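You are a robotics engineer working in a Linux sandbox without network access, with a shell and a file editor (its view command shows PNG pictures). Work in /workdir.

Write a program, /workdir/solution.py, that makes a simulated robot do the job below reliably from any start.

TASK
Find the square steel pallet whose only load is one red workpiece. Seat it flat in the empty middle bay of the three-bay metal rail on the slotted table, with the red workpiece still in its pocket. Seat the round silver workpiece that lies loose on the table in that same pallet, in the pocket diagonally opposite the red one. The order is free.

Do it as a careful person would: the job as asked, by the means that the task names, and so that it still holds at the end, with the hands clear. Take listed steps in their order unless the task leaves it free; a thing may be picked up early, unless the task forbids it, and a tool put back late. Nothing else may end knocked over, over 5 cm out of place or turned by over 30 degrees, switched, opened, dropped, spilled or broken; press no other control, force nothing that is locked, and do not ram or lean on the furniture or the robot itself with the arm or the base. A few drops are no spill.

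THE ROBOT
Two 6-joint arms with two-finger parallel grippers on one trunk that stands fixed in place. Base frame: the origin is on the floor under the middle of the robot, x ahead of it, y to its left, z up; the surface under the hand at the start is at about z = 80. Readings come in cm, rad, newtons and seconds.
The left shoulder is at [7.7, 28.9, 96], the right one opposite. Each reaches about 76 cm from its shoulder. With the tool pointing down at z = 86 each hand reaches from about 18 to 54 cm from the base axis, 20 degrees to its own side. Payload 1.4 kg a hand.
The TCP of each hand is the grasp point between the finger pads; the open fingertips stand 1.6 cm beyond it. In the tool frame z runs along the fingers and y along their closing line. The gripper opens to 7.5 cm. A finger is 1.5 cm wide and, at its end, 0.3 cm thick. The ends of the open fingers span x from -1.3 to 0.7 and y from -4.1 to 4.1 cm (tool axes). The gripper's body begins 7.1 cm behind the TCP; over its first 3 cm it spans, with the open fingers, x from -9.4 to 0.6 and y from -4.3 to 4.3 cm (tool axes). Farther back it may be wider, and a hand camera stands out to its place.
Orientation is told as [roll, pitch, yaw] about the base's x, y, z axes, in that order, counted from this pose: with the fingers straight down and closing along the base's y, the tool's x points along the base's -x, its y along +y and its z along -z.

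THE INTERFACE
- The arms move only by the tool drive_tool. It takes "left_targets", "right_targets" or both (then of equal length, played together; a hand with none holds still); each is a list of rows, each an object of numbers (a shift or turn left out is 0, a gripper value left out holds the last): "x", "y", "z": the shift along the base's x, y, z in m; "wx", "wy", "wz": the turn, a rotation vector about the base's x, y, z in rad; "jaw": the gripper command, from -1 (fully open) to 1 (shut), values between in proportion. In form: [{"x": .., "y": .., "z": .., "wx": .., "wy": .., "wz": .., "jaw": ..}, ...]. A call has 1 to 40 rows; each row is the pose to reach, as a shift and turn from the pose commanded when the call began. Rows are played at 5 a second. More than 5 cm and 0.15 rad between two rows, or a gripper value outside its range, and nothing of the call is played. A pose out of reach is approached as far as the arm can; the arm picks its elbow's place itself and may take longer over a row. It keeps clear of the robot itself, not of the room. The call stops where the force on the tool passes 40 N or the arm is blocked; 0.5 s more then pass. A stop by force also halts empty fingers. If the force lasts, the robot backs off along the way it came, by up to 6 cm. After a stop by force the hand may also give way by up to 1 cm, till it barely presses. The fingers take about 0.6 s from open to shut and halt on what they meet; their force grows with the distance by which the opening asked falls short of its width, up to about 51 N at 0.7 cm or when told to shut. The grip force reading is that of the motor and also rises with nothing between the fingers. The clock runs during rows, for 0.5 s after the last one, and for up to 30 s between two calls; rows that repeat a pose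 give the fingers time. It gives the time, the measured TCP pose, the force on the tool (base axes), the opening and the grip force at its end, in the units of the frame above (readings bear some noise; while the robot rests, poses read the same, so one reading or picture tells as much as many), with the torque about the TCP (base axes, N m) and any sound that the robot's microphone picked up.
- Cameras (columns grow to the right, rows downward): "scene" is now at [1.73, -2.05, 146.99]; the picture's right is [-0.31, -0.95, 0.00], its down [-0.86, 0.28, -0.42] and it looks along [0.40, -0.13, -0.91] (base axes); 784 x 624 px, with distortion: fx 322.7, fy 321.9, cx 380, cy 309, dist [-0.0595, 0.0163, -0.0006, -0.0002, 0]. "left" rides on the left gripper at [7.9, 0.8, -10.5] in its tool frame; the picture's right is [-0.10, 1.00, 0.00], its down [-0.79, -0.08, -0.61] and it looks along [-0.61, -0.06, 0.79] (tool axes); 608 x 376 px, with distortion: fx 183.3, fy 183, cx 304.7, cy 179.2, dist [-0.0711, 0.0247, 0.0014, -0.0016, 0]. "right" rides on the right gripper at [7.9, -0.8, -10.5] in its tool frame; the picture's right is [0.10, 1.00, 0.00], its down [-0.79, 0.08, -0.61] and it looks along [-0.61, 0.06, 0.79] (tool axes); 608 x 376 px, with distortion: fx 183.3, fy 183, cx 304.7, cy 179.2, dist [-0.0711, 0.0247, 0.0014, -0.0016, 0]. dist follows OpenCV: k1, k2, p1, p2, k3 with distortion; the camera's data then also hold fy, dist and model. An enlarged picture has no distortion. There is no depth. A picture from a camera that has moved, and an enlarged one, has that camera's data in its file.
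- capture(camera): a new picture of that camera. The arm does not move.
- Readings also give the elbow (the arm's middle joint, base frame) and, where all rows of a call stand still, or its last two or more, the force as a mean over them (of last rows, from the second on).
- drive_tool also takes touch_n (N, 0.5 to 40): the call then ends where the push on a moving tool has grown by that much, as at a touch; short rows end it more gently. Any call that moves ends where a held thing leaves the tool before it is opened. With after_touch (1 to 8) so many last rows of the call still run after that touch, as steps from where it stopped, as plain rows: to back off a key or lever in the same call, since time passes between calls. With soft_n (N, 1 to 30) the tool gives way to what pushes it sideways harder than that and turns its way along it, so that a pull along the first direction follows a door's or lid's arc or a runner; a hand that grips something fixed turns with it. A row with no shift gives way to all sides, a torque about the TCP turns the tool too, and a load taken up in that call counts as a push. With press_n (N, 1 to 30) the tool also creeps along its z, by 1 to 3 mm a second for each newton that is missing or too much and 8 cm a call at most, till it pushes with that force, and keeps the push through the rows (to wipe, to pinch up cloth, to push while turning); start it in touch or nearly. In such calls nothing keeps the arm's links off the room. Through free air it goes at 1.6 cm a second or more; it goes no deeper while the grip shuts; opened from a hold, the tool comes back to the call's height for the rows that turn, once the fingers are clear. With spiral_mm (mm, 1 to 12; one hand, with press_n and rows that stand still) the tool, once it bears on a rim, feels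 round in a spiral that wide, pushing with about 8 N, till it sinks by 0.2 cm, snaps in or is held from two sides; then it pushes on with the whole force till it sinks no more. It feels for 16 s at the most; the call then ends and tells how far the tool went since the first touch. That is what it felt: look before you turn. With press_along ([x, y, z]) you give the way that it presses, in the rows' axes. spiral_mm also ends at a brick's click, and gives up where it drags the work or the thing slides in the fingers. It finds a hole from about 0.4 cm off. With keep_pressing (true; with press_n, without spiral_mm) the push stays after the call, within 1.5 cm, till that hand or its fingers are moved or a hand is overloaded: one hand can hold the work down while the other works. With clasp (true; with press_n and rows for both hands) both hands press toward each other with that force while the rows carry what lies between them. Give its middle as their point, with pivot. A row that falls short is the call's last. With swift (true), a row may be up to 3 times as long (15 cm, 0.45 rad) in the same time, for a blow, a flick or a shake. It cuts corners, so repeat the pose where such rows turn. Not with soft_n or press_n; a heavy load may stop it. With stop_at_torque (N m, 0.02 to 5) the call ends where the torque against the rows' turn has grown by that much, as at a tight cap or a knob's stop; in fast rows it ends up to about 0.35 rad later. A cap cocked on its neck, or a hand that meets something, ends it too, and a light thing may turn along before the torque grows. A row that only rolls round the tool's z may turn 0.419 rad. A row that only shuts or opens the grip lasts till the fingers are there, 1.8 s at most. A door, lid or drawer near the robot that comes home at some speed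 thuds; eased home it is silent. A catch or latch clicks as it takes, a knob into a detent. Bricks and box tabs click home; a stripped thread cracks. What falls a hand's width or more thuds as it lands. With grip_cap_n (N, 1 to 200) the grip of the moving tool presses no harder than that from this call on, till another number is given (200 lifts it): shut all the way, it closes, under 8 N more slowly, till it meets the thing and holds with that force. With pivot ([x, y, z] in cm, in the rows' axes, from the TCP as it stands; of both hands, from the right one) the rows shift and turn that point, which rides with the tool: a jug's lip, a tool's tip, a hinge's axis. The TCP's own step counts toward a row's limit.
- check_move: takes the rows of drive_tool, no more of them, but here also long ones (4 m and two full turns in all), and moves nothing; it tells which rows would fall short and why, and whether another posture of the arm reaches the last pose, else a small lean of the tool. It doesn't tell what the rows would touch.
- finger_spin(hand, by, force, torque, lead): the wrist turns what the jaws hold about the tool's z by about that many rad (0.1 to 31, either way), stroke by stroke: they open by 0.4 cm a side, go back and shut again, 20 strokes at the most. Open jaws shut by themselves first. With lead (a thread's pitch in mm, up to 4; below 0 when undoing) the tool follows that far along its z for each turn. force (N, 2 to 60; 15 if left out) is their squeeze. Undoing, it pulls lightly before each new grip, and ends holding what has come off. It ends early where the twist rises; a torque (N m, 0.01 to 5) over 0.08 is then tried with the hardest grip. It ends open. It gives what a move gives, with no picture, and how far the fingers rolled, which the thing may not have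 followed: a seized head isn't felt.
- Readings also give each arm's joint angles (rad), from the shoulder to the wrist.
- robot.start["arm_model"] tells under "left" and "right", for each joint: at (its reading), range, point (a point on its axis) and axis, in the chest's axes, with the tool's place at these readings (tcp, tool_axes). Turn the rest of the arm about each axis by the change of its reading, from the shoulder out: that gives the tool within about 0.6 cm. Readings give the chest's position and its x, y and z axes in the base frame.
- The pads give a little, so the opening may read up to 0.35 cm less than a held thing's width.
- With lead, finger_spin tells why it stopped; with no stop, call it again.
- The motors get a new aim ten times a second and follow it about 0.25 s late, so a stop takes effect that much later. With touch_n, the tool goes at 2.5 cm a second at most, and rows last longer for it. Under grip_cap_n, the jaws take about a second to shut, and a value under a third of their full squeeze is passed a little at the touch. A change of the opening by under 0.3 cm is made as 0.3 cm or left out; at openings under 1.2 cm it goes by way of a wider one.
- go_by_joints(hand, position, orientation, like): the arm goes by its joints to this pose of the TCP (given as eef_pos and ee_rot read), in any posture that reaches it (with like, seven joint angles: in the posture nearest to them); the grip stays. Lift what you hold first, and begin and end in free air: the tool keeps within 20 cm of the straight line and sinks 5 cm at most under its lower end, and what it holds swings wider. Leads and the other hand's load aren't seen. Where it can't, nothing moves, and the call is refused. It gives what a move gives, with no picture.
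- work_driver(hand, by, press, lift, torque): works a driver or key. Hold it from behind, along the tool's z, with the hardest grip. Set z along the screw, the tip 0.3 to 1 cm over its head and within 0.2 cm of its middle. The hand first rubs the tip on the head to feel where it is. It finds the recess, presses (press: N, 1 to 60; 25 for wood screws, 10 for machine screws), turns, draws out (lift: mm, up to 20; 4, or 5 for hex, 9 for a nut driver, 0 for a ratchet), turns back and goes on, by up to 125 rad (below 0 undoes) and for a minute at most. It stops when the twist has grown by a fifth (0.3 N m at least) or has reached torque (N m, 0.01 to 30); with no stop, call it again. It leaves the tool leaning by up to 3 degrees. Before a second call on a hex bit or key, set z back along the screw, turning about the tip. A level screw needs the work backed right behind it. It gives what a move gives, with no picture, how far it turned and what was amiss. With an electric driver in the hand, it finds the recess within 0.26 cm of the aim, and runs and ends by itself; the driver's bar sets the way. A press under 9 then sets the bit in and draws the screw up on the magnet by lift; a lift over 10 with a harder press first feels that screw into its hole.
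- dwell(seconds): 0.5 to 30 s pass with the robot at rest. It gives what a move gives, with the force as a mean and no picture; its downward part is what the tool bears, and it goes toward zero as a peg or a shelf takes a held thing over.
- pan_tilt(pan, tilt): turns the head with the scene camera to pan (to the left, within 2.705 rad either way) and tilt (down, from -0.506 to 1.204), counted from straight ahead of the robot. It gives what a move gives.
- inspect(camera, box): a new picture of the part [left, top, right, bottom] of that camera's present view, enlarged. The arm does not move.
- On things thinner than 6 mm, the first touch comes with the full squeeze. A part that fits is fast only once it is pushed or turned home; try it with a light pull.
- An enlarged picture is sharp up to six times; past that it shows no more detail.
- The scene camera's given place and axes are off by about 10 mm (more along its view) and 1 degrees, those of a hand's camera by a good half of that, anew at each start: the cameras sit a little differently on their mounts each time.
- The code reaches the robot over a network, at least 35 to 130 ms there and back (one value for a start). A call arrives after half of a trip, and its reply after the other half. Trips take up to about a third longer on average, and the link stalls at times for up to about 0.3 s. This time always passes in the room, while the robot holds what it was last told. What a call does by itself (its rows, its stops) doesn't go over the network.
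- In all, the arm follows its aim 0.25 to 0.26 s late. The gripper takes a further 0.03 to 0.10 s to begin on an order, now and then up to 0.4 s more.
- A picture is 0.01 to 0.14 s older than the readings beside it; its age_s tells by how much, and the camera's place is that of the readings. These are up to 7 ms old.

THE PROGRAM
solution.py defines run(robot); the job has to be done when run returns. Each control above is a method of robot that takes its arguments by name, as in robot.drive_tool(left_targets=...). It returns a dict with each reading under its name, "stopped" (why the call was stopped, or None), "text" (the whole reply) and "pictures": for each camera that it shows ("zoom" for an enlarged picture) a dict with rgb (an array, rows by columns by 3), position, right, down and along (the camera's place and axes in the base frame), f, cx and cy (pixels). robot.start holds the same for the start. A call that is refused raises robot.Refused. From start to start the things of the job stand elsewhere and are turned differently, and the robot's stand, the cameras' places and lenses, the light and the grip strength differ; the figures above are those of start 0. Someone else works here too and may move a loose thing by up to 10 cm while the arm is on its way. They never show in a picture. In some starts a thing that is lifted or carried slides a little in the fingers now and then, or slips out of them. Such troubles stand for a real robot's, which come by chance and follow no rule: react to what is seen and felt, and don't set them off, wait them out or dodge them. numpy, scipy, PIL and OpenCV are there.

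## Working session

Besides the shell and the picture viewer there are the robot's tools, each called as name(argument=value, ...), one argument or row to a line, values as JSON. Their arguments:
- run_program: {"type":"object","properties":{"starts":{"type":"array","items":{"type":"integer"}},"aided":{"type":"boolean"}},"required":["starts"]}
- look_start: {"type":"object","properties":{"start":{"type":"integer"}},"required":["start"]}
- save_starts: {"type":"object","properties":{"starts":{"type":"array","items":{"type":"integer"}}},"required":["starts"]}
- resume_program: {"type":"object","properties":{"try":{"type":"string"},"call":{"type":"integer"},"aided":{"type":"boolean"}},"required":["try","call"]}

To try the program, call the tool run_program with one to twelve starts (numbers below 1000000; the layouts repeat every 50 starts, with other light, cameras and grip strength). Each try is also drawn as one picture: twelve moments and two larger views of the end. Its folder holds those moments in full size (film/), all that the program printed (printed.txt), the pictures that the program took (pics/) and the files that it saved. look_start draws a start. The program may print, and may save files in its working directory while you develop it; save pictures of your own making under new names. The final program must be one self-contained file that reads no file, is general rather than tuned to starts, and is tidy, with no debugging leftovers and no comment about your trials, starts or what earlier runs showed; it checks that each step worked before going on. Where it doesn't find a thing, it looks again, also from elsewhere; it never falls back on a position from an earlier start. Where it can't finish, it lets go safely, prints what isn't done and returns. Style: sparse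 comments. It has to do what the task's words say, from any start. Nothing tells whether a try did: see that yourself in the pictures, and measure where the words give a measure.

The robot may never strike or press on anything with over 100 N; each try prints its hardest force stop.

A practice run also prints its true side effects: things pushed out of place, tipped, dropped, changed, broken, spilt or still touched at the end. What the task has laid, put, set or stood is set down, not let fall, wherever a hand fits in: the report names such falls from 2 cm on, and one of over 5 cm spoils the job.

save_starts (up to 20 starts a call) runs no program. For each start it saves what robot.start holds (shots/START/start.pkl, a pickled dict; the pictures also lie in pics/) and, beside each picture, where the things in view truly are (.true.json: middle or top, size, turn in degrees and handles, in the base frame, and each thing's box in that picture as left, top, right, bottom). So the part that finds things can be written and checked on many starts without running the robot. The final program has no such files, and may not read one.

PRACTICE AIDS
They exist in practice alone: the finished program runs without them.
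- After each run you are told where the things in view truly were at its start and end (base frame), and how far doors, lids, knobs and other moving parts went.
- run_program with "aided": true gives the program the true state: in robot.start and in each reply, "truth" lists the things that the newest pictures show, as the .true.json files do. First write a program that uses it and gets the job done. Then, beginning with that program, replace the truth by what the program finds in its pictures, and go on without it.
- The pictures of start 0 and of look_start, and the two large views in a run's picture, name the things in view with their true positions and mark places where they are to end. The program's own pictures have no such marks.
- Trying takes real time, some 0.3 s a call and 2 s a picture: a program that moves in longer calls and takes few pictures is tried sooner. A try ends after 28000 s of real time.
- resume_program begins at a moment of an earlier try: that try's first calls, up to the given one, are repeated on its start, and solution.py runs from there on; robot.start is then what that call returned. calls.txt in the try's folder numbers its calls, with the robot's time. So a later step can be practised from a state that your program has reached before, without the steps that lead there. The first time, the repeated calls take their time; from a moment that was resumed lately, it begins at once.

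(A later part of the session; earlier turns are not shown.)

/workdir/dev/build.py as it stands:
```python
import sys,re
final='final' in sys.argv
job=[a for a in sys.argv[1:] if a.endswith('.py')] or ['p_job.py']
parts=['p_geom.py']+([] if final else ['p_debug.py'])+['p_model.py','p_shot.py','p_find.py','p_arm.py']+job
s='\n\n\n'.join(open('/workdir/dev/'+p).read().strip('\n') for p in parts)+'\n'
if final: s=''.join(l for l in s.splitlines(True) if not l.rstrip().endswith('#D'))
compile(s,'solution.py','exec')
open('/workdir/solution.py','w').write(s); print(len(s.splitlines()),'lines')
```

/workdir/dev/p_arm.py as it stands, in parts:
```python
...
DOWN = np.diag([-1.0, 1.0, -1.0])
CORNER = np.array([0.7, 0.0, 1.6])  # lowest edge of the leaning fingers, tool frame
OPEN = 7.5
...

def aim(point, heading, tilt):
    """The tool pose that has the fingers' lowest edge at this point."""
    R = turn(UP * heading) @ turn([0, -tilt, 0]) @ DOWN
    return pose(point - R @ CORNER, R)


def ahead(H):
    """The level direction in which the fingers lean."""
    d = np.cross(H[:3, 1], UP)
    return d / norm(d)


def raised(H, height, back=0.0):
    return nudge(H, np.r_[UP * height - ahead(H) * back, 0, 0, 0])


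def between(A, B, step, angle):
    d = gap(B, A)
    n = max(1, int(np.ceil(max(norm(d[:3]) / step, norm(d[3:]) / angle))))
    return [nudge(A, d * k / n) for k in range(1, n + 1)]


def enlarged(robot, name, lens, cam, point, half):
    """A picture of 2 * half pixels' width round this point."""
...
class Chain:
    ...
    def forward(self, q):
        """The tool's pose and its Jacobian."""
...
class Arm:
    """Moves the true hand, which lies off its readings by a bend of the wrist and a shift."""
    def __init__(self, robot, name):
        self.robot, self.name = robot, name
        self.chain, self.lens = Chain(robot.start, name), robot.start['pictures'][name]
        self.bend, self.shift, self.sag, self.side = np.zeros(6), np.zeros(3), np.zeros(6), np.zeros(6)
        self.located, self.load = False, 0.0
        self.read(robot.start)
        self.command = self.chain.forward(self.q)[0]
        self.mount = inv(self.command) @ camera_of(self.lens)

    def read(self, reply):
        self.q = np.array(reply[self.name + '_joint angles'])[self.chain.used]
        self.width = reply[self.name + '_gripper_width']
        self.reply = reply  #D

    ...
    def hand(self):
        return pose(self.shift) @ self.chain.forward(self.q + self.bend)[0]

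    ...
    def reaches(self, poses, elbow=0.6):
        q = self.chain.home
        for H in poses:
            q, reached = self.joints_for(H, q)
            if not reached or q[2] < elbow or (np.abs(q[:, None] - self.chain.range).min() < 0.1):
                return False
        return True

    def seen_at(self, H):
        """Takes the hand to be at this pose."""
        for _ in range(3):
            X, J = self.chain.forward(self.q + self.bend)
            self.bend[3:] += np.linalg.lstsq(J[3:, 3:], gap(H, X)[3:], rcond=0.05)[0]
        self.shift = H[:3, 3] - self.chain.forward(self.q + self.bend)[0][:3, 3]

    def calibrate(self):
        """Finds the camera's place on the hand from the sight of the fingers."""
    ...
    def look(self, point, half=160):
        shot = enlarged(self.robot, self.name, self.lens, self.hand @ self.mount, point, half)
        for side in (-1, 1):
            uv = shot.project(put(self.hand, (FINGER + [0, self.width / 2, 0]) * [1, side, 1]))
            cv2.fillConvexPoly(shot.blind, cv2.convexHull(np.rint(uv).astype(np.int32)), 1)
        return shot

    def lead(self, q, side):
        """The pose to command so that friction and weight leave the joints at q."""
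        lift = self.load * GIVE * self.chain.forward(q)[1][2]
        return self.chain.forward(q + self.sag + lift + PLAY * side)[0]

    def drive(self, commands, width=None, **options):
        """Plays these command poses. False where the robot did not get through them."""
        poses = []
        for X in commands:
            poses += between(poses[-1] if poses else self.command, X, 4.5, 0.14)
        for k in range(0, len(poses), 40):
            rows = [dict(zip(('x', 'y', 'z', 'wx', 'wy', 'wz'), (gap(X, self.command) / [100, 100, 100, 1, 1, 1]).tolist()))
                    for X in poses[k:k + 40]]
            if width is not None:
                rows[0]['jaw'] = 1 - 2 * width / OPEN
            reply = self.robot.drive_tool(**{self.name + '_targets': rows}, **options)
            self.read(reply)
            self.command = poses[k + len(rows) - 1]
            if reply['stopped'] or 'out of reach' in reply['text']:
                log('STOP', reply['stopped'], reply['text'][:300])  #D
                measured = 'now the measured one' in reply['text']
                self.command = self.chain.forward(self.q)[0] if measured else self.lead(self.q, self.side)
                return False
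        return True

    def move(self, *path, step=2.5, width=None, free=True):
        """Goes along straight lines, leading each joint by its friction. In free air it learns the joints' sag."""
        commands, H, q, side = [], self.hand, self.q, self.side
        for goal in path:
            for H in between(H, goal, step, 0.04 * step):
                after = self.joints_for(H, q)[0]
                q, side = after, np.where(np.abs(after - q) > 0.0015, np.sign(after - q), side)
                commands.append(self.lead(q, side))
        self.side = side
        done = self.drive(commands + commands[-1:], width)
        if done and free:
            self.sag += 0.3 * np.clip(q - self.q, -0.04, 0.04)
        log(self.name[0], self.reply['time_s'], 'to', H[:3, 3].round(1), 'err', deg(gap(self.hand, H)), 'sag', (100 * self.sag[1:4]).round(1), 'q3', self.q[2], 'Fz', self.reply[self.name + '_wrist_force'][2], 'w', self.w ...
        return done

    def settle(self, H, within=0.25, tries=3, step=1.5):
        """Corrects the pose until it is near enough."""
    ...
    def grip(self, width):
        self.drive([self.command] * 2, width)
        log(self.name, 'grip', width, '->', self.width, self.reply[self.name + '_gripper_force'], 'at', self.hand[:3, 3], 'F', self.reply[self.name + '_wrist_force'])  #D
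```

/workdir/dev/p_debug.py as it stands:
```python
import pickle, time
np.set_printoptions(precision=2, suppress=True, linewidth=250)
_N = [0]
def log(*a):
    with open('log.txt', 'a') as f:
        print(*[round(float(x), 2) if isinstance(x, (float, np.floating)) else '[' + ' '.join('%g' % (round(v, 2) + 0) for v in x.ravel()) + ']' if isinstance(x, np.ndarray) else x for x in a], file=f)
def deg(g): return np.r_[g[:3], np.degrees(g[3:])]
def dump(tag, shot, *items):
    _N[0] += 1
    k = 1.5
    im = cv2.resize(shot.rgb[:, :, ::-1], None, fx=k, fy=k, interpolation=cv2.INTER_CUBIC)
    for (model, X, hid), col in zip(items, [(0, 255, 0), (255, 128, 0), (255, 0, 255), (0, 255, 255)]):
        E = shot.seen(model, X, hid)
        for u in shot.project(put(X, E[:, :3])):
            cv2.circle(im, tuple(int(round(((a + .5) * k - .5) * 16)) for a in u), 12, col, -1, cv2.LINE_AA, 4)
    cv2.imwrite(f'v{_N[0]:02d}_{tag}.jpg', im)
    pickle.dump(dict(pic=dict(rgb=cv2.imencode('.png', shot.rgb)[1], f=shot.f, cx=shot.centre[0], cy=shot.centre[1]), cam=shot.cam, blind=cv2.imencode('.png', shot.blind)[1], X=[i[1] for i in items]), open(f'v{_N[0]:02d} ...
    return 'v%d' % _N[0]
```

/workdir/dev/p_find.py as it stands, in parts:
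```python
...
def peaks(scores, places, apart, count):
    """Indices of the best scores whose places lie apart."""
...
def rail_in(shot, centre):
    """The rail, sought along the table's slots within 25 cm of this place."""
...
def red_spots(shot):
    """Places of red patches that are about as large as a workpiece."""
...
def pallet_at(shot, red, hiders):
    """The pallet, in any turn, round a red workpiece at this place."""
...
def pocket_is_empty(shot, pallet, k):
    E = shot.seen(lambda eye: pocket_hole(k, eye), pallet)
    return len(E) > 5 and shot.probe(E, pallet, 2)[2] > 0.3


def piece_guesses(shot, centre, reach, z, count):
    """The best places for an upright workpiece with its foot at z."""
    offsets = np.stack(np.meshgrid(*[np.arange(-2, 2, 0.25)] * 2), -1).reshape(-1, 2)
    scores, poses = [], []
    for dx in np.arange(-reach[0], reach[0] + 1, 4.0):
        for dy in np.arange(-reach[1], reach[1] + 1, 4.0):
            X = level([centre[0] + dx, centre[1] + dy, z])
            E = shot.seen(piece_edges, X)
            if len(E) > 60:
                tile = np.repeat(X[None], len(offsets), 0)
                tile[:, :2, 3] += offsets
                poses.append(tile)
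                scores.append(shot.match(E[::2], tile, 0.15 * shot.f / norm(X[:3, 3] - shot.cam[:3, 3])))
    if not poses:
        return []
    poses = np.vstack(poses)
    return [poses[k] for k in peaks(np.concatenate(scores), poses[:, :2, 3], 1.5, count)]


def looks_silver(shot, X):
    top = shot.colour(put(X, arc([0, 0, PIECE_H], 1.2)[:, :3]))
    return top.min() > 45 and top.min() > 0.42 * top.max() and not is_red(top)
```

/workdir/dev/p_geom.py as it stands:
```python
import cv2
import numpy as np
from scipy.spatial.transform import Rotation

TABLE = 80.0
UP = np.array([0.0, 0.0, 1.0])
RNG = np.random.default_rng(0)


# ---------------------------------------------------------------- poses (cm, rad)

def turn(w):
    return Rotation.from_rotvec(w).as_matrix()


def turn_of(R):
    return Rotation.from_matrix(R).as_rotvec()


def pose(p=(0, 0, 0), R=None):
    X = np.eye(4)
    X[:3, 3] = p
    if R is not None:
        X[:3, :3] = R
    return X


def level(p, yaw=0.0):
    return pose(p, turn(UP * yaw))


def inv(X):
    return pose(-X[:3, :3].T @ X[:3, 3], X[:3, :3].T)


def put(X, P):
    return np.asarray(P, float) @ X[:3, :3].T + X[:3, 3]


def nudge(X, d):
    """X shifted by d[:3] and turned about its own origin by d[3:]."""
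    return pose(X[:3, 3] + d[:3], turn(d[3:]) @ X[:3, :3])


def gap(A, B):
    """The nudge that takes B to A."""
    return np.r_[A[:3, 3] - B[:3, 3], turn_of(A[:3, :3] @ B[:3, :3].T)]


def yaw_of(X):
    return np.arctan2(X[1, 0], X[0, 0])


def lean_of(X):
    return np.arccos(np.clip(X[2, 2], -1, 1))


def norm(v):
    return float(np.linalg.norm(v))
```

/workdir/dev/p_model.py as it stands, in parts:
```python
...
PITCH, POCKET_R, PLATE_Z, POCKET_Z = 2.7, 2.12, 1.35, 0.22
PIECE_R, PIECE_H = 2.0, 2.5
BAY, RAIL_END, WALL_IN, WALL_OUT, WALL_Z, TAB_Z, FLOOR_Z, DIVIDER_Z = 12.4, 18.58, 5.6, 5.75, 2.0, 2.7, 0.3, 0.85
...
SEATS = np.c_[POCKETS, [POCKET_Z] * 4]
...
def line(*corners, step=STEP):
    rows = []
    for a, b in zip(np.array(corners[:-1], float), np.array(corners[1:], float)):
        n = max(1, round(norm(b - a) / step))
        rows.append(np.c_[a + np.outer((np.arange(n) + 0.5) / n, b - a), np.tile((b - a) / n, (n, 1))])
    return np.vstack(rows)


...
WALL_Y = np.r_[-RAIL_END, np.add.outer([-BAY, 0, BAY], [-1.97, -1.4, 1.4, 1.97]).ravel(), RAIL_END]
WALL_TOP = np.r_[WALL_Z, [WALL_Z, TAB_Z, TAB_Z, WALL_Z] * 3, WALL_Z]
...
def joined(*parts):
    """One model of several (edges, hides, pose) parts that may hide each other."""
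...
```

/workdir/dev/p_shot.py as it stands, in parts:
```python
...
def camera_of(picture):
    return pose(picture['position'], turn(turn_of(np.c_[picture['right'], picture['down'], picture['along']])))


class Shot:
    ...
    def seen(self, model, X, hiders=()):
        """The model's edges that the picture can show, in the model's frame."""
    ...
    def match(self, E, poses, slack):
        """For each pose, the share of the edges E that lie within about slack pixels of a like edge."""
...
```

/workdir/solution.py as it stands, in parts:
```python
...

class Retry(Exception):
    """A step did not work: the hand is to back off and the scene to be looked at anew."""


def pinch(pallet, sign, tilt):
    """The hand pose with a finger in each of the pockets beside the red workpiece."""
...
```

View /workdir/pics/m1.png

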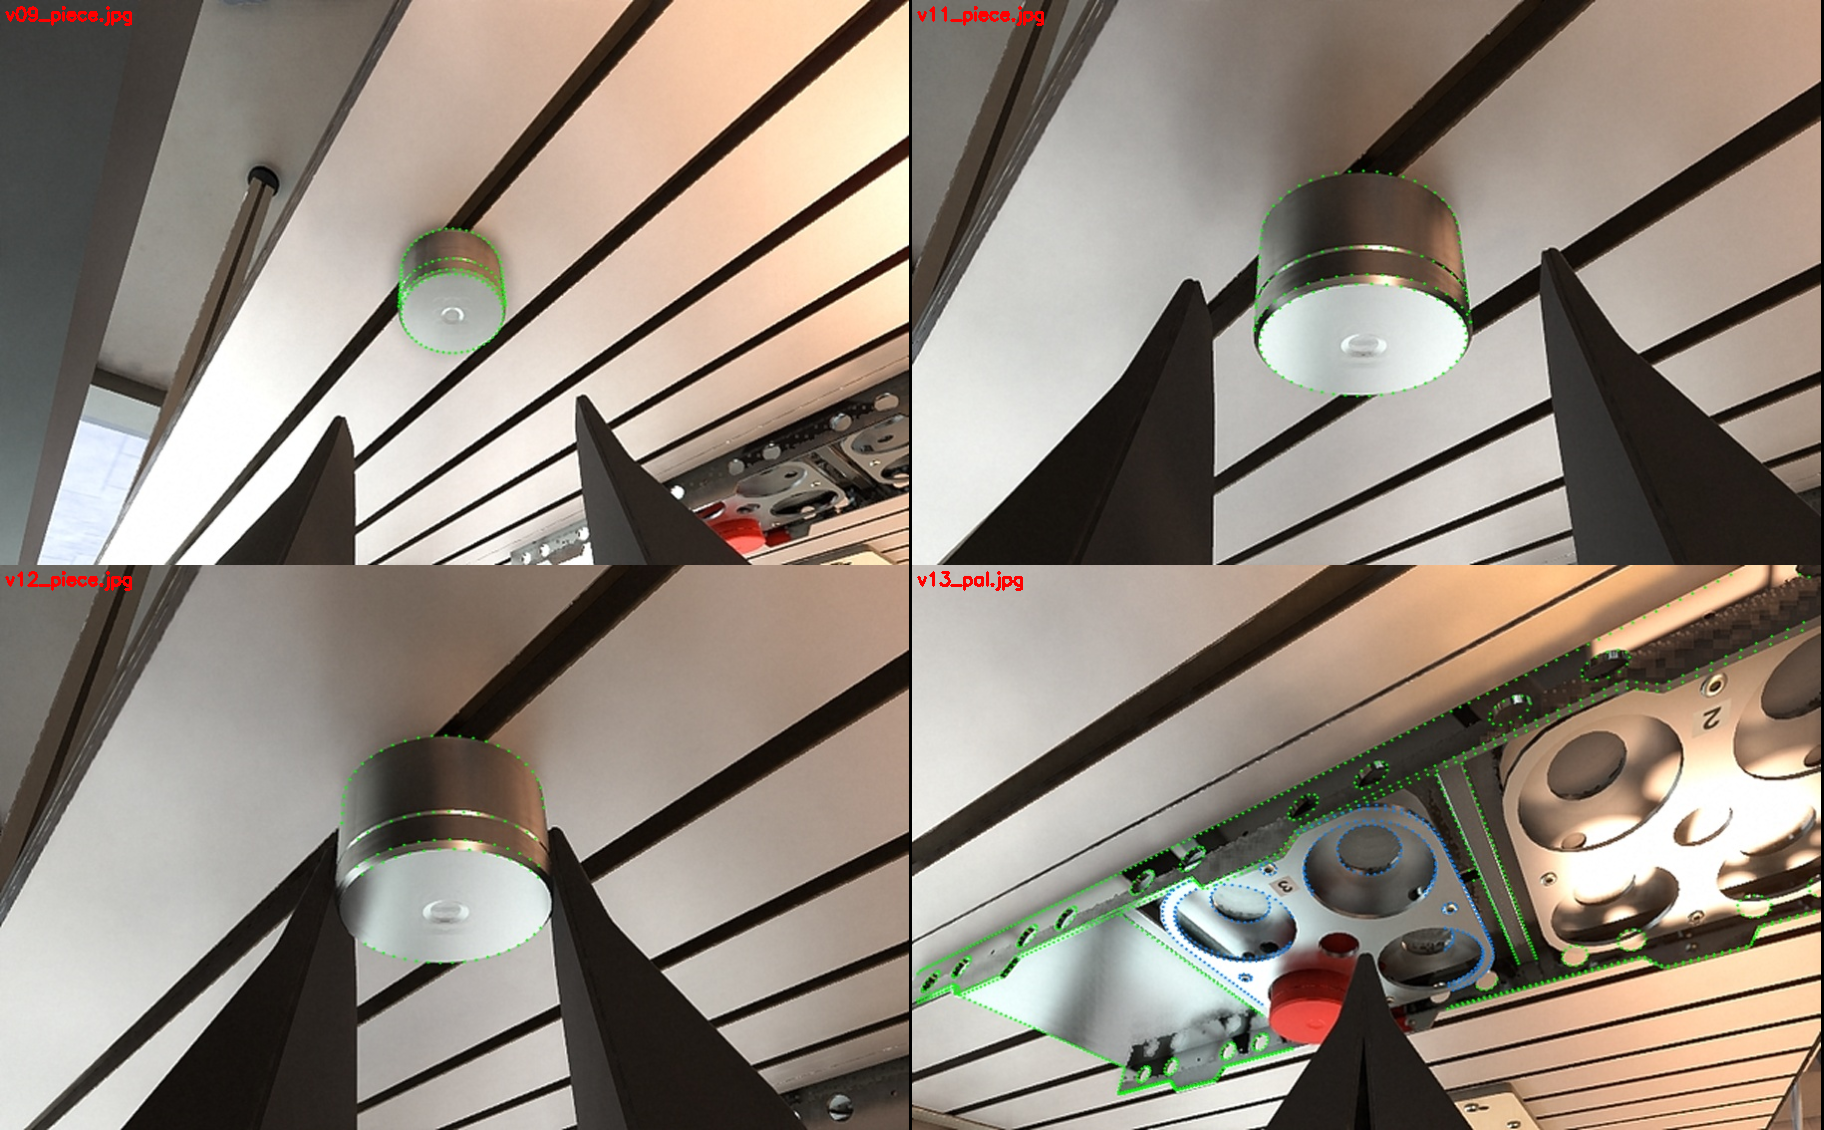

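```bash
cd /workdir/dev; python3 - <<'E'
s=open('p_arm.py').read()
s=s.replace('''def aim(point''','''class Retry(Exception):
    """A step did not work: the hands are to back off and the scene is to be looked at anew."""


def aim(point''',1)
a=s.index('    def drive(self'); b=s.index('    def move(self')
s=s[:a]+'''    def drive(self, commands, width=None, **options):
        """Plays these command poses. False where one of them was out of reach."""
        poses = []
        for X in commands:
            poses += between(poses[-1] if poses else self.command, X, 4.5, 0.14)
        for k in range(0, len(poses), 40):
            steps = [gap(X, self.command) / [100, 100, 100, 1, 1, 1] for X in poses[k:k + 40]]
            rows = [dict(zip(('x', 'y', 'z', 'wx', 'wy', 'wz'), d.tolist())) for d in steps]
            if width is not None:
                rows[0]['jaw'] = 1 - 2 * width / OPEN
            reply = self.robot.drive_tool(**{self.name + '_targets': rows}, **options)
            self.read(reply)
            self.command = poses[k + len(rows) - 1]
            if reply['stopped']:
                log('STOP', reply['time_s'], reply['stopped'], '|', reply['text'][:200].split('time_s')[0], self.hand[:3, 3])  #D
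                self.command = self.chain.forward(self.q)[0]
                raise Retry(f'the {self.name} arm stopped ({reply["stopped"]})')
            if 'out of reach' in reply['text']:
                log('SHORT', reply['text'][:300].split('time_s')[0])  #D
                self.command = self.lead(self.q, self.side)
                return False
        return True

'''+s[b:]
s=s.replace("""        done = self.drive(commands + commands[-1:], width)
        if done and free:
""","""        if self.drive(commands + commands[-1:], width) and free:
""").replace("""  #D
        return done
""","  #D\n")
s=s.replace('''def raised(''','''def heading_of(H):
    return np.arctan2(*ahead(H)[1::-1])


def raised(''',1)
open('p_arm.py','w').write(s)
s=open('p_find.py').read()
a=s.index('def piece_guesses'); b=s.index('def looks_silver')
s=s[:a]+'''def piece_guesses(shot, centres, count):
    """The best places for an upright workpiece's foot, within 2 cm of any of these centres."""
    offsets = np.stack(np.meshgrid(*[np.arange(-2, 2, 0.25)] * 2), -1).reshape(-1, 2)
    scores, poses = [], []
    for X in map(level, centres):
        E = shot.seen(piece_edges, X)
        if len(E) > 60:
            poses.append(np.repeat(X[None], len(offsets), 0))
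            poses[-1][:, :2, 3] += offsets
            scores.append(shot.match(E[::2], poses[-1], 0.15 * shot.f / norm(X[:3, 3] - shot.cam[:3, 3])))
    if not poses:
        return []
    poses = np.vstack(poses)
    return [poses[k] for k in peaks(np.concatenate(scores), poses[:, :2, 3], 1.5, count)]


'''+s[b:]
open('p_find.py','w').write(s)
E
cat > p_job.py <<'E'

# ---------------------------------------------------------------- the job

HEAD_VIEWS = ((0.05, 1.0), (0.45, 1.0), (-0.35, 1.0), (0.05, 0.8), (0.05, 1.2))
PALLET_WEIGHT, PIECE_WEIGHT = 3.3, 0.8
POCKET_OPENING, PIECE_OPENING = 4.9, 6.6
PIECE_GRIP_Z = 1.05
CAMERA_FOOT = np.array([8.85, 0.0, -9.8])  # lowest edge of the hand camera, tool frame
FINGER_FOOT = line([0.7, 0, -2], CORNER, [-0.55, 0, 1.6], [-2.4, 0, -0.6])[:, :3]


def pinch(pallet, sign, tilt):
    """The hand pose with a finger in each of the pockets beside the red workpiece."""
    H = aim(UP * POCKET_Z, np.pi / 4 if sign > 0 else -3 * np.pi / 4, tilt)
    return pallet @ raised(H, 0, 1.2 * (np.pi / 4 - tilt))


def clasp(piece, heading, tilt):
    """The hand pose that holds a workpiece by its upper half."""
    return raised(aim(put(piece, UP * PIECE_GRIP_Z), heading, tilt), 0, 0.9 * (np.pi / 4 - tilt))


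class Job:
    def __init__(self, robot):
        self.robot = robot
        self.arms = [Arm(robot, name) for name in ('left', 'right')]
        self.rail = self.pallet = self.silver = self.head = None

    # ------------------------------------------------------------ state

    def bay_offset(self):
        """The pallet's offset from the nearest square seat in the middle bay, in the rail's axes."""
        X = inv(self.rail) @ self.pallet
        return gap(X, level(UP * FLOOR_Z, np.round(yaw_of(X) / (np.pi / 2)) * np.pi / 2))

    def pallet_seated(self):
        d = self.bay_offset()
        return abs(d[0]) < 0.65 and abs(d[1]) < 0.8 and d[2] < 0.2 and norm(d[3:5]) < 0.028

    def seat(self, yaw=0.0):
        return level(put(self.pallet, SEATS[2]), yaw)

    def silver_seated(self):
        d = self.silver[:3, 3] - self.seat()[:3, 3]
        return norm(d[:2]) < 0.45 and d[2] < 0.3 and lean_of(self.silver) < 0.12

    def hiders(self):
        return [(rail_hides, self.rail), (pallet_hides, self.pallet)]

    # ------------------------------------------------------------ the head camera

    def view(self, point, half):
        return enlarged(self.robot, 'scene', self.lens, self.cam, point, half)

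    def survey(self, head):
        """Finds all three things. What has not moved keeps the place that a hand camera gave it."""
        if head != self.head:
            self.robot.pan_tilt(pan=head[0], tilt=head[1])
            self.lens = self.robot.capture(camera='scene')['pictures']['scene']
            self.cam, self.head = camera_of(self.lens), None
        eye, along = self.cam[:3, 3], self.cam[:3, 2]
        centre = eye + along * (TABLE - eye[2]) / along[2] + [4, 0, 0]
        wide = self.view(centre, 200)
        close = self.find_rail(wide, centre) if self.head is None else self.view(self.rail[:3, 3], 100)
        self.head = head
        self.find_pallet(wide, close)
        self.find_silver(wide, close, centre)

    def find_rail(self, wide, centre):
        """The rail lies level on the table, which also corrects the head camera's place."""
        X, hit = rail_in(wide, centre + [4, 0, 0]) if self.rail is None else (self.rail, 1.0)
        close = self.view(X[:3, 3], 100)
        spread = [0.3, 0.3, 0.6, 0.012, 0.012, 0.01] if self.rail is None else [1, 1, 1, 0.015, 0.015, 0.015]
        X, hit = close.fit(rail_edges, X, spread, tries=6000)
        log('rail', hit, X[:3, 3])  #D
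        if hit < 0.45:
            raise Retry('the rail is not in view')
        if self.rail is None:
            upright = nudge(self.cam, np.r_[0, 0, 0, np.cross(X[:3, 2], UP)]) @ inv(self.cam) @ X
            self.rail = level([*upright[:2, 3], TABLE], yaw_of(upright))
        self.cam = wide.cam = close.cam = self.rail @ inv(X) @ self.cam
        return close

    def find_pallet(self, wide, close):
        hiders = self.hiders()[:1]
        for red in sorted(red_spots(wide), key=lambda p: norm(p - self.rail[:3, 3])):
            in_rail = (np.abs(put(inv(self.rail), red)[:2]) < [6, RAIL_END]).all()
            shot = close if in_rail else self.view(red, 70)
            X, hit = pallet_at(shot, red, hiders)
            flat = level([*X[:2, 3], TABLE + FLOOR_Z * in_rail], yaw_of(X))
            flat, flat_hit = shot.fit(pallet_edges, flat, [0.4, 0.4, 0.03, 0.002, 0.002, 0.04], hiders)
            X, hit = (flat, flat_hit) if flat_hit > hit - 0.05 else (X, hit)
            empty = [pocket_is_empty(shot, X, k) for k in (1, 2, 3)]
            known = self.pallet is not None and norm(gap(X, self.pallet)[:3]) < 15
            log('scene pallet', hit, flat_hit, deg(gap(inv(self.rail) @ X, np.eye(4))), empty, dump('scene', shot, (pallet_edges, X, hiders)))  #D
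            if hit > 0.42 and (all(empty) or known and any(empty)):
                if not known or norm(gap(X, self.pallet)[:2]) > 0.5:
                    self.pallet = X
                return
        raise Retry('the pallet with the red workpiece is not in view')

    def find_silver(self, wide, close, centre):
        def fit(shot, guess, lean):
            X, hit = shot.fit(piece_edges, guess, [0.3, 0.3, 0.05 + 3 * lean, lean, lean, 0.001], self.hiders())
            log('scene piece', hit, X[:3, 3], np.degrees(lean_of(X)), looks_silver(shot, X), dump('scene', shot, (piece_edges, X, self.hiders())))  #D
            return X, hit * looks_silver(shot, X)

        def candidates():
            if self.silver is not None and self.silver_seated():
                yield fit(close, self.seat(), 0.005)
            grid = np.stack(np.meshgrid(np.arange(-48, 33, 4), np.arange(-48, 49, 4), [0]), -1).reshape(-1, 3)
            places, on_rail = put(self.rail, grid), (np.abs(grid[:, :2]) < [6, 21]).all(1)
            for guess in piece_guesses(wide, places[~on_rail & (np.abs(places - centre).max(1) < 36)], 3):
                yield fit(self.view(guess[:3, 3], 65), guess, 0.005)
                if self.silver is not None:
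                    for guess in piece_guesses(close, places[on_rail] + UP, 3):
                        yield fit(close, guess, 0.12)

        X, hit = None, 0.0
        for found in candidates():
            X, hit = max((X, hit), found, key=lambda r: r[1])
            if hit > 0.52:
                break
        if hit < 0.44:
            raise Retry('the silver workpiece is not in view')
        if self.silver is None or norm(gap(X, self.silver)[:2]) > 0.5:
            self.silver = X

    # ------------------------------------------------------------ the hand cameras

    def locate(self, arm, point, pallet=None, piece=None):
        """Corrects the hand's pose by the rail and measures the pallet. Held things are given in the tool frame."""
        shot, C = arm.look(point), level(point)

        def expected():
            return self.pallet if pallet is None else arm.hand @ pallet

        def load():
            return [(piece_hides, self.silver if piece is None else arm.hand @ piece)]

        def anchor(parts, spread, hiders, tries):
            X, hit = shot.fit(joined(*[(e, h, inv(C) @ Y) for e, h, Y in parts]), C, spread, hiders, tries=tries)
            log('  anchor', hit, deg(gap(X, C)))  #D
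            if hit > 0.38:
                arm.seen_at(C @ inv(X) @ arm.hand)
                shot.cam = arm.hand @ arm.mount
            return hit

        rail = (rail_edges, rail_hides, self.rail)
        if not arm.located:
            anchor([rail, (pallet_edges, pallet_hides, expected())], [1.2, 1.2, 1, 0.05, 0.05, 0.05], load(), 30000)
        rail_hit = anchor([rail], [0.25, 0.25, 0.25, 0.01, 0.01, 0.01], [(pallet_hides, expected())] + load(), 1500)
        X, hit = shot.fit(pallet_edges, expected(), [0.4, 0.4, 0.3, 0.04, 0.04, 0.04], self.hiders()[:1] + load(), tries=6000)
        _v = dump('pal', shot, (rail_edges, self.rail, [(pallet_hides, X)] + load()), (pallet_edges, X, [(rail_hides, self.rail)] + load()))  #D
        arm.located = hit > 0.38 and (arm.located or rail_hit > 0.42)
        if not arm.located:
            log('  pallet NOT FOUND', hit, _v)  #D
            raise Retry('the hand camera does not show the pallet where it should be')
        self.pallet = X
        log('  pallet', hit, deg(self.bay_offset()), 'corner', put(inv(X) @ arm.hand, CORNER), 'tilt', np.degrees(np.arccos(-(inv(X) @ arm.hand)[2, 2])), _v)  #D
        return shot

    def see_silver(self, arm, guess, shift, lean, shot=None):
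        shot = shot or arm.look(put(guess, UP * 1.2), 130)
        X, hit = shot.fit(piece_edges, guess, [shift, shift, 0.4, lean, lean, 0.001], self.hiders(), tries=6000)
        log('  piece', hit, deg(gap(X, guess)), 'lean', np.degrees(lean_of(X)), 'corner', put(inv(level(X[:3, 3], heading_of(arm.hand))) @ arm.hand, CORNER), 'seat', X[:3, 3] - self.seat()[:3, 3], dump('piece', shot, (piece_edges, X, self.hiders())))  #D
        if hit < 0.42 or not looks_silver(shot, X):
            raise Retry('the hand camera does not show the silver workpiece where it should be')
        self.silver = X

    # ------------------------------------------------------------ the pallet

    def plan_pallet(self, arms):
        """The arm, side and least tilt that reach both the pallet and the bay."""
        goal = level(put(self.rail, UP * FLOOR_Z), yaw_of(self.pallet) - self.bay_offset()[5])
        for elbow, steepest in ((0.8, 44), (0.65, 50), (0.45, 54)):
            for tilt in np.radians(np.arange(24, steepest + 1, 2)):
                for arm, sign in itertools.product(arms, (1, -1)):
                    if arm.reaches([raised(pinch(P, sign, tilt), 1.8) for P in (self.pallet, goal)], elbow):
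                        log('plan pallet', arm.name, sign, np.degrees(tilt), elbow)  #D
                        return arm, sign, tilt, goal
        raise Retry('the pallet is out of reach')

    def silver_in_the_way(self, sign, tilt, goal):
        hands = between(pinch(self.pallet, sign, tilt), pinch(goal, sign, tilt), 1, 1) + [pinch(self.pallet, sign, tilt)]
        d = np.array([put(H, CAMERA_FOOT) for H in hands]) - put(self.silver, UP * PIECE_H)
        return bool(((np.linalg.norm(d[:, :2], axis=1) < 6) & (d[:, 2] < 0.8)).any())

    def grasp_pallet(self, arm, sign, tilt):
        for _ in range(3):
            arm.move(raised(pinch(self.pallet, sign, tilt), 1.8), step=1)
            arm.settle(raised(pinch(self.pallet, sign, tilt), 1.8))
            arm.move(raised(pinch(self.pallet, sign, tilt), -0.3), step=0.7, free=False)
            self.locate(arm, self.pallet[:3, 3])
            d = gap(arm.hand, pinch(self.pallet, sign, tilt))
            if d[2] < 0.45 and norm(d[:2]) < 0.9:
                arm.grip(0)
                if 3.0 < arm.width < 4.0:
                    return
                arm.grip(POCKET_OPENING)
            arm.move(raised(arm.hand, 1.8), step=1, free=False)
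        raise Retry('the fingers do not get a hold in the pockets')

    def steer_pallet(self, arm, held, target, within):
        """Brings the held pallet to this pose, and gives its place in the hand as seen there."""
        for _ in range(3):
            arm.move(target @ inv(held), step=1 if norm(gap(target, self.pallet)[:3]) > 4 else 0.5)
            arm.settle(target @ inv(held), 0.3, 2)
            self.locate(arm, target[:3, 3], held)
            held, d = inv(arm.hand) @ self.pallet, gap(self.pallet, target)
            if norm(d[:2]) < within and abs(d[2]) + 5 * norm(d[3:5]) < 1.2 * within:
                break
        return held

    def seat_pallet(self):
        arm, sign, tilt, goal = self.plan_pallet(self.arms)
        if self.silver_in_the_way(sign, tilt + 0.04, goal):
            self.move_silver_aside()
        G = pinch(self.pallet, sign, tilt)
        arm.move(raised(G, 14, 10), raised(G, 8, 4), step=3.5, width=POCKET_OPENING)
        self.locate(arm, self.pallet[:3, 3])
        if self.pallet_seated():
            return
        arm, sign, tilt, goal = self.plan_pallet([arm])
        arm.move(raised(pinch(self.pallet, sign, tilt), 4, 1), step=1.5)
        self.locate(arm, self.pallet[:3, 3])
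        self.grasp_pallet(arm, sign, tilt)

        # Between the walls it need only clear the divider.
        d, held = self.bay_offset(), inv(arm.hand) @ self.pallet
        start = level(self.pallet[:3, 3], yaw_of(self.pallet))
        height = 1.5 if abs(d[0]) < 1.0 else 3.2
        lifted = self.rail @ pose([d[0] * (height > 2), d[1], height]) @ inv(self.rail) @ goal
        arm.load, arm.rest = PALLET_WEIGHT, start @ inv(held)
        held = self.steer_pallet(arm, held, lifted, 0.5)
        held = self.steer_pallet(arm, held, pose(UP * height) @ goal, 0.45)
        arm.move(pose(UP * 0.8) @ goal @ inv(held), step=0.5)
        arm.settle(pose(UP * 0.8) @ goal @ inv(held), 0.2)
        arm.move(pose(UP * -0.2) @ goal @ inv(held), step=0.4, free=False)
        self.pallet = arm.hand @ held
        self.let_go(arm, 4.6)
        self.locate(arm, goal[:3, 3])
        if not self.pallet_seated():
            raise Retry('the pallet does not lie flat in the bay')

    # ------------------------------------------------------------ the silver workpiece

    def clearance(self, H, width):
        """How far the open fingers stay above the rail's walls and the red workpiece."""
        P = put(H, np.vstack([FINGER_FOOT + [0, s * (width / 2 + t), 0] for s in (-1, 1) for t in (0, 0.3, 0.6)]))
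        x, y, z = put(inv(self.rail), P).T
        red = put(self.pallet, SEATS[0] + UP * PIECE_H)
        over_wall = (z - np.interp(y, WALL_Y, WALL_TOP, -9, -9))[np.abs(np.abs(x) - WALL_IN) < 0.5]
        over_red = (P - red)[np.linalg.norm((P - red)[:, :2], axis=1) < PIECE_R + 0.4, 2]
        return np.r_[over_wall, over_red, 0.3].min()

    def heading_for(self, arm, piece, tilt, width):
        """The heading nearest to the arm's own that keeps the fingers clear."""
        own = np.clip(np.arctan2(*(piece[:2, 3] - arm.chain.points[0, :2])[::-1]), -0.8, 0.8)
        return max(own + np.arange(-1.0, 1.01, 0.1),
                   key=lambda a: self.clearance(clasp(piece, a, tilt), width) - 0.1 * abs(a - own))

    def plan_silver(self, target):
        """The arm and least tilt that reach both places, and the headings there."""
        for tilt in np.radians(np.arange(18, 49, 3)):
            for arm in self.arms:
                pick, place = self.heading_for(arm, self.silver, tilt, PIECE_OPENING), self.heading_for(arm, target, tilt, 5.4)
                if arm.reaches([raised(clasp(X, a, tilt), 3) for X, a in ((self.silver, pick), (target, place))], 0.85):
                    log('plan silver', arm.name, np.degrees([pick, place, tilt]))  #D
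                    return arm, pick, place, tilt
        raise Retry('the silver workpiece is out of reach')

    def grasp_silver(self, arm, heading, tilt):
        """Comes down on it in stages, with a look at each. Gives its pose in the tool frame."""
        lean = 0.01 if lean_of(self.silver) < 0.03 and self.silver[2, 3] < TABLE + 0.3 else 0.12
        G = clasp(self.silver, heading, tilt)
        arm.move(raised(G, 11, 2), raised(G, 7, 1), step=3.5, width=PIECE_OPENING)
        self.see_silver(arm, self.silver, 0.7, lean)
        arm.move(raised(clasp(self.silver, heading, tilt), 3.2), step=1.5)
        self.see_silver(arm, self.silver, 0.4, lean)
        arm.move(clasp(self.silver, heading, tilt), step=1, free=lean < 0.1)
        self.see_silver(arm, self.silver, 0.3, lean)
        if norm(gap(arm.hand, clasp(self.silver, heading, tilt))[:3]) > 0.3:
            arm.move(clasp(self.silver, heading, tilt), free=False)
        arm.grip(0)
        if not 3.6 < arm.width < 4.3:
            raise Retry('the fingers do not hold the silver workpiece')
        arm.load, arm.rest = PIECE_WEIGHT, arm.hand
        held = inv(arm.hand) @ (nudge(self.silver, np.r_[0, 0, 0, UP * (heading - yaw_of(self.silver))])
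                                if lean > 0.1 else level(self.silver[:3, 3], heading))
        held[1, 3] = 0
        return held

    def carry_silver(self, arm, held, target):
        """Low over the table, and just high enough over the rail."""
        start = arm.hand @ held
        path = []
        for X in between(level(start[:3, 3], yaw_of(start)), target, 2.0, 0.1):
            near_rail = (np.abs(put(inv(self.rail), X[:3, 3])[:2]) < [WALL_OUT + 7, RAIL_END + 7]).all()
            path.append(level([*X[:2, 3], TABLE + (3.6 if near_rail else 1.3)], yaw_of(X)))
        arm.move(raised(arm.hand, path[0][2, 3] - start[2, 3]), step=1)
        arm.move(*[X @ inv(held) for X in path], step=2.2)

    def move_silver_aside(self):
        spot = level(put(self.rail, [-24, put(inv(self.rail), self.silver[:3, 3])[1], 0]))
        arm, pick, place, tilt = self.plan_silver(spot)
        self.locate_first(arm, pick, tilt)
        held = self.grasp_silver(arm, pick, tilt)
        self.carry_silver(arm, held, level(spot[:3, 3], place))
        arm.move(level(spot[:3, 3] - UP * 0.3, place) @ inv(held), step=0.5, free=False)
        self.silver = spot
        self.let_go(arm, PIECE_OPENING)
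        self.withdraw()

    def locate_first(self, arm, heading, tilt):
        if not arm.located:
            self.withdraw()
            G = aim(self.rail[:3, 3], heading, tilt + 0.15)
            arm.move(raised(G, 15, 12), raised(G, 10, 7), step=3.5)
            self.locate(arm, self.rail[:3, 3])

    def insert_silver(self, arm, held, heading):
        trials(self, arm, held, heading)  #D

    def seat_silver(self):
        arm, pick, place, tilt = self.plan_silver(self.seat())
        self.withdraw(but=arm)
        self.locate_first(arm, place, tilt)
        arm, pick, place, tilt = self.plan_silver(self.seat())
        held = self.grasp_silver(arm, pick, tilt)
        self.carry_silver(arm, held, self.seat(place))
        self.insert_silver(arm, held, place)
        self.silver = self.seat()
        self.let_go(arm, 5.4)
        self.see_silver(arm, self.seat(), 0.3, 0.1, self.locate(arm, self.seat()[:3, 3]))
        if not self.silver_seated():
            raise Retry('the silver workpiece does not sit in its pocket')

    # ------------------------------------------------------------ the whole

    def let_go(self, arm, width):
        arm.load, arm.rest = 0.0, None
        arm.move(arm.hand, free=False)
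        arm.grip(width)
        arm.move(raised(arm.hand, 2), raised(arm.hand, 6, 2.5), step=1)

    def withdraw(self, but=None):
        """Sets down what is still held and takes the hands out of the head camera's view."""
        for arm in self.arms:
            home = pose([27, 33 if arm.name == 'left' else -33, 102], DOWN)
            if arm is but or norm(gap(arm.hand, home)[:3]) < 4:
                continue
            if arm.rest is not None and arm.width > 2:
                above = arm.rest.copy()
                above[2, 3] = max(arm.hand[2, 3], above[2, 3] + (3.5 if arm.load < 2 else 1.5))
                arm.move(raised(arm.hand, above[2, 3] - arm.hand[2, 3]), above, raised(arm.rest, -0.2), step=1, free=False)
            arm.load, arm.rest = 0.0, None
            if 2 < arm.width < 4.5:
                self.let_go(arm, arm.width + 1.3)
            H, rise = arm.hand, max(0.0, TABLE + 14 - arm.hand[2, 3])
            arm.move(raised(H, 0.3 * rise), raised(H, rise, rise), home, step=4)

    def work(self):
        """Gives what is left undone."""
        for arm in self.arms:
            any(arm.calibrate() for _ in range(3))
        view = 0
        for _ in range(14):
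            try:
                self.withdraw()
                view += 1
                self.survey(HEAD_VIEWS[(view - 1) % len(HEAD_VIEWS)])
                view -= 1
                if self.pallet_seated() and self.silver_seated():
                    return []
                if not self.pallet_seated():
                    self.seat_pallet()
                if not self.silver_seated():
                    self.seat_silver()
            except (Retry, self.robot.Refused) as trouble:
                print('Looking again:', trouble)
                log('RETRY', trouble)  #D


def run(robot):
    Job(robot).work()
E
cat > x3.py <<'E'
def trials(job, arm, held, heading):
    seat = lambda: job.seat(heading)
    def measure():
        nonlocal held
        shot = job.locate(arm, seat()[:3, 3], piece=held)
        job.see_silver(arm, arm.hand @ held, 0.25, 0.04, shot)
        held = inv(arm.hand) @ job.silver
        log('  OFF', deg(gap(inv(seat()) @ job.silver, np.eye(4))))
    at = lambda dx, dy, dz, tip=0: seat() @ pose([dx, dy, dz], turn([0, -tip, 0])) @ inv(held)
    off = lambda: (inv(seat()) @ arm.hand @ held)[:3, 3]
    measure()
    while TODO:
        mode, dx, dy = TODO.pop(0)
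        log('TRIAL', mode, dx, dy)
        if mode == 'tip':
            arm.move(at(dx + 0.5, dy, 2.0, 0.2), step=1)
            arm.settle(at(dx + 0.5, dy, 2.0, 0.2), 0.2, 1)
            arm.move(at(dx + 0.5, dy, 0.6, 0.2), step=0.5, free=False)
            log('  down', off())
            arm.move(at(dx - 0.7, dy, 0.5, 0.2), step=0.3, free=False)
            log('  slid', off())
            arm.move(at(dx - 0.5, dy, 0.3, 0.0), at(dx, dy, -0.4), step=0.5, free=False)
        else:
            arm.move(at(dx, dy, 1.7), step=1)
            arm.settle(at(dx, dy, 1.7), 0.15, 2)
            arm.move(at(dx, dy, -0.2), step=0.5, free=False)
            log('  down', off())
            if off()[2] > 0.6 and mode == 'wiggle':
                for r in (0.3, 0.55):
                    arm.move(*[at(dx + r * np.cos(a), dy + r * np.sin(a), 0.1) for a in np.arange(0, 7.5, 0.7)], at(dx, dy, -0.2), step=1, free=False)
                    log('  wiggled', off())
                    if off()[2] < 0.6:
                        break
            elif off()[2] > 0.6:
                try:
                    arm.drive([arm.command] * 2, press_n=8, spiral_mm=5, press_along=[0, 0, -1])
                except Retry:
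                    pass
                log('  spiral', arm.reply['time_s'], arm.reply['text'].split('time_s')[0])
                arm.command = arm.chain.forward(arm.q)[0]
        log('  RESULT', off())
        if TODO:
            arm.move(raised(arm.hand, 2.2 - off()[2]), step=0.7, free=False)
            measure()


TODO = [('wiggle', 0, 0), ('wiggle', 0.35, 0), ('wiggle', 0, 0.35), ('tip', 0.3, 0), ('tip', 0, 0.35), ('tip', -0.25, -0.25), ('spiral', 0, -0.35), ('spiral', 0.35, 0)]
E
sed -i 's/^import cv2/import itertools\n\nimport cv2/' p_geom.py; sed -i 's/self.located, self.load = False, 0.0/self.located, self.load, self.rest = False, 0.0, None/' p_arm.py
python3 build.py p_job.py x3.py
```

```text
1098 lines
```

run_program(
  starts=[20],
  aided=true,
)

```text
start 20: the program ran to its end; ended at 202 s after 121 calls; force stops 0; side effects: none; picture: runs/014_start20/film.png
truly, at the start (base frame, cm): steel pallet three middle [55.2, 1.5, 81.0], turned -180.0 degrees; middle rail bay top [55.0, 13.4, 80.3], turned -90.0 degrees; silver workpiece middle [42.4, 8.9, 81.2], turned -125.0 degrees; front left pocket of pallet three top [57.9, 4.2, 80.6], turned -180.0 degrees; red workpiece middle [52.7, -1.2, 81.8], turned -180.0 degrees; steel pallet two middle [55.0, 25.8, 81.0], turned -90.0 degrees; near arm right jaw middle [45.0, -46.9, 81.8], slid to -0.0 (shut -0.4, open 1.7); near arm wrist middle [48.7, -48.7, 86.6], turned to 2.0 degrees (shut -60.0, open 70.0)
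truly, at the end (base frame, cm): steel pallet three middle [54.9, 14.1, 81.0], turned -179.0 degrees; middle rail bay top [55.0, 13.4, 80.3], turned -90.0 degrees; silver workpiece middle [57.6, 16.9, 81.8], turned -111.0 degrees; front left pocket of pallet three top [57.6, 16.9, 80.6], turned -179.0 degrees; near arm right jaw middle [45.0, -46.9, 81.8], slid to -0.0 (shut -0.4, open 1.7); near arm wrist middle [48.7, -48.7, 86.6], turned to 2.0 degrees (shut -60.0, open 70.0); near arm left jaw middle [45.0, -50.5, 81.8], slid to -0.0 (shut -0.4, open 1.7); near arm forearm middle [55.8, -48.7, 95.0], turned to 48.0 degrees (shut -30.0, open 60.0); steel pallet two middle [55.0, 25.8, 81.0], turned -90.0 degrees; red air valve middle [41.5, -51.9, 75.1], turned to 0.0 degrees (shut 0.0, open 90.0); near arm upper link middle [61.5, -49.7, 95.7], turned to 0.0 degrees (shut -12.0, open 40.0); red workpiece middle [52.3, 11.4, 81.8], turned -177.0 degrees; near arm turret middle [62.6, -48.4, 87.1], turned to 0.0 degrees (shut -110.0, open 12.0)
truly, parts that move: near arm right jaw slides from -4 (shut) to 17 (open) mm: -0 at the start, -0 to -0 on the way, -0 at the end; near arm wrist turns from -60 (shut) to 70 (open) degrees: 2 at the start, 2 to 2 on the way, 2 at the end; near arm left jaw slides from -4 (shut) to 17 (open) mm: -0 at the start, -0 to -0 on the way, -0 at the end; near arm forearm turns from -30 (shut) to 60 (open) degrees: 48 at the start, 48 to 48 on the way, 48 at the end; red air valve turns from 0 (shut) to 90 (open) degrees: 0 at the start, 0 to 0 on the way, 0 at the end; near arm upper link turns from -12 (shut) to 40 (open) degrees: 0 at the start, 0 to 0 on the way, 0 at the end; near arm turret turns from -110 (shut) to 12 (open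) degrees: 0 at the start, 0 to 0 on the way, 0 at the end
Looking again: the hand camera does not show the silver workpiece where it should be
```

```bash
cd /workdir/runs; cat 014_start20/printed.txt | tail -5; grep -E '^scene|^rail|plan|RETRY|SHORT|STOP|pallet|piece|grip|TRIAL|down|slid|wigg|RESULT|OFF|spiral' 014_start20/log.txt | cut -c1-200 | awk '/^TRIAL/{t=1} /grip 5.4/{t=0} !(t && /^  (pallet|piece)/)'
```

```text
Looking again: the hand camera does not show the silver workpiece where it should be
rail 0.61 [55.92 12.43 81]
scene pallet 0.64 0.64 [0.16 -11.91 0.3 -0.11 0.04 -179.85] [np.True_, np.True_, np.True_] v1
scene piece 0.7 [42.66 7.88 80.02] 0.18 True v2
plan pallet right -1 44.0 0.8
plan silver left [-31.09 -41.01 18]
  pallet 0.59 [0.21 -11.94 0.05 -0.55 -0.03 -0.43] corner [6.5 -14.54 9.64] tilt 26.74 v3
  piece 0.59 [-0.03 -0.09 -0.13 -0.48 -0.04 0] lean 0.47 corner [-1.49 0.13 7.94] seat [-15.37 4.95 -0.65] v4
  piece 0.67 [0 -0.02 0.01 -0.37 -0.06 0] lean 0.83 corner [-0.36 0.08 4.27] seat [-15.37 4.93 -0.64] v5
  piece 0.65 [0.05 -0.04 -0.02 -0.07 -0.18 0] lean 0.97 corner [-0.47 0.04 0.99] seat [-15.32 4.89 -0.66] v6
left grip 0 -> 3.89 58.8 at [42.49 7.88 82.61] F [1.1, -1.5, 2.9]
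left grip 6.6 -> 6.58 0.0 at [30.97 8.3 82.63] F [0.2, 0.5, 0.7]
  pallet 0.5 [0.26 -11.83 -0.13 0.26 -0.39 0.29] corner [3.49 4.06 8.37] tilt 44.81 v7
plan pallet right -1 48.0 0.65
  pallet 0.5 [0.29 -11.81 -0.12 0.36 -0.44 0.3] corner [0.87 0.74 4.14] tilt 47.31 v8
  pallet 0.49 [0.06 -12.01 -0.03 -0.23 0.03 0.18] corner [-0.5 -0.39 0.27] tilt 49.02 v9
right grip 0 -> 3.25 58.3 at [54.94 0.11 82.24] F [-0.8, -1.4, 3.8]
  pallet 0.58 [0.19 -11.76 1.06 -0.3 0.07 -0.07] corner [-0.06 -0.09 0.48] tilt 49.0 v10
  pallet 0.56 [0.11 -0.13 2.27 -6.4 1.14 0.54] corner [-0.12 -0.16 -0.33] tilt 53.97 v11
  pallet 0.6 [-0.17 0 1.14 -2.61 0.15 -0.02] corner [-0.29 -0.09 -0.24] tilt 55.44 v12
  pallet 0.61 [-0.3 -0.28 1.16 0.36 0.39 0.01] corner [-0.58 -0.39 -0.04] tilt 55.38 v13
right grip 4.6 -> 4.54 0.1 at [55.04 11.96 82.64] F [-0.2, 1.2, -0.2]
  pallet 0.48 [0.49 0.49 -0.13 0.38 -0.48 0.15] corner [1.43 1.37 6.75] tilt 56.07 v14
plan silver left [-41.01 -15.65 24]
plan silver left [-41.01 -15.65 24]
  piece 0.61 [-0.05 -0.02 -0.04 -0.64 -0.29 0] lean 0.7 corner [-1.25 -0.14 8.09] seat [-27.38 -7.2 -0.47] v15
  piece 0.62 [0.05 -0.03 0.04 -0.41 -0.15 0] lean 1.14 corner [-0.35 -0.21 4.2] seat [-27.32 -7.23 -0.43] v16
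  piece 0.62 [0.1 0.11 -0.08 0.11 0.1 0] lean 1.01 corner [-0.39 -0.07 1.18] seat [-27.22 -7.12 -0.51] v17
left grip 0 -> 3.87 59.1 at [30.98 8.31 82.86] F [-1.8, 0.2, 2.2]
  pallet 0.57 [0.36 0.42 0.04 -0.55 0.64 -0.04] corner [-2.34 -2.47 4.44] tilt 24.24 v18
  piece 0.47 [0.11 -0.08 0.01 -0.85 -0.38 0] lean 0.83 corner [-0.43 0.05 1.19] seat [0.08 -0.35 3.03] v19
  OFF [0.17 -0.31 3.03 -0.77 -0.32 -0.4]
TRIAL wiggle 0 0
  down [0.14 0.01 -0.01]
  RESULT [0.14 0.01 -0.01]
  OFF [0.15 0.14 2.04 -0.35 -0.25 0.25]
TRIAL wiggle 0.35 0
  down [0.51 0.16 1.01]
  wiggled [0.76 -0.07 1.08]
  wiggled [0.77 -0.15 1.08]
  RESULT [0.77 -0.15 1.08]
  OFF [0.63 0.06 1.9 -0.08 -0.49 0.18]
TRIAL wiggle 0 0.35
  down [0.44 0.4 0.85]
  wiggled [0.46 0.32 0.9]
  wiggled [0.21 0.07 -0.01]
  RESULT [0.21 0.07 -0.01]
  OFF [0.14 0.01 1.97 -0.2 -0.64 -0.43]
TRIAL tip 0.3 0
  down [0.97 0.01 1.03]
  slid [0 -0.06 0.71]
  RESULT [0.19 -0.03 -0.07]
  OFF [0.27 -0.04 2.1 0.34 0.03 -0.07]
TRIAL tip 0 0.35
  down [0.68 0.48 0.84]
  slid [-0.14 0.39 0.81]
  RESULT [0.07 0.4 -0.02]
  OFF [0.32 0 2.08 -0.45 -0.78 -0.55]
TRIAL tip -0.25 -0.25
  down [0.2 -0.16 0.75]
  slid [-0.16 -0.27 1.06]
  RESULT [0.1 -0.29 0]
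  OFF [0.29 -0.02 1.94 0.08 -1.6 0.16]
TRIAL spiral 0 -0.35
  down [0.4 -0.37 0.99]
STOP 168.7 stopped in row 2 (left hand): it sank and bears again, or is held from two sides; the commanded pose is now the measured one |  [57.23 15.78 83.59]
  spiral 168.7 
  RESULT [0.24 0.06 0.38]
  OFF [-0.19 0.01 1.83 0.28 -10.05 0.46]
TRIAL spiral 0.35 0
  down [0.32 -0.2 0.97]
  spiral 193.2 
  RESULT [0.7 0.38 0.67]
left grip 5.4 -> 5.35 0.0 at [57.88 16.09 83.02] F [-6.3, 0.8, 10.9]
  pallet 0.56 [-0.19 0.78 0.02 -0.44 0.1 0.29] corner [1.59 -4.52 2.66] tilt 25.24 v34
  piece 0.41 [0.14 0.01 0.14 -0.68 -0.03 0] lean 0.68 corner [-4.65 0.71 2.35] seat [0.03 -0.03 0.08] v35
RETRY the hand camera does not show the silver workpiece where it should be
scene pallet 0.55 0.55 [-0.15 0.72 0.32 -0.02 0.07 -179.25] [np.True_, np.False_, np.True_] v36
scene piece 0.54 [57.99 15.58 80.53] 0.08 True v37
```

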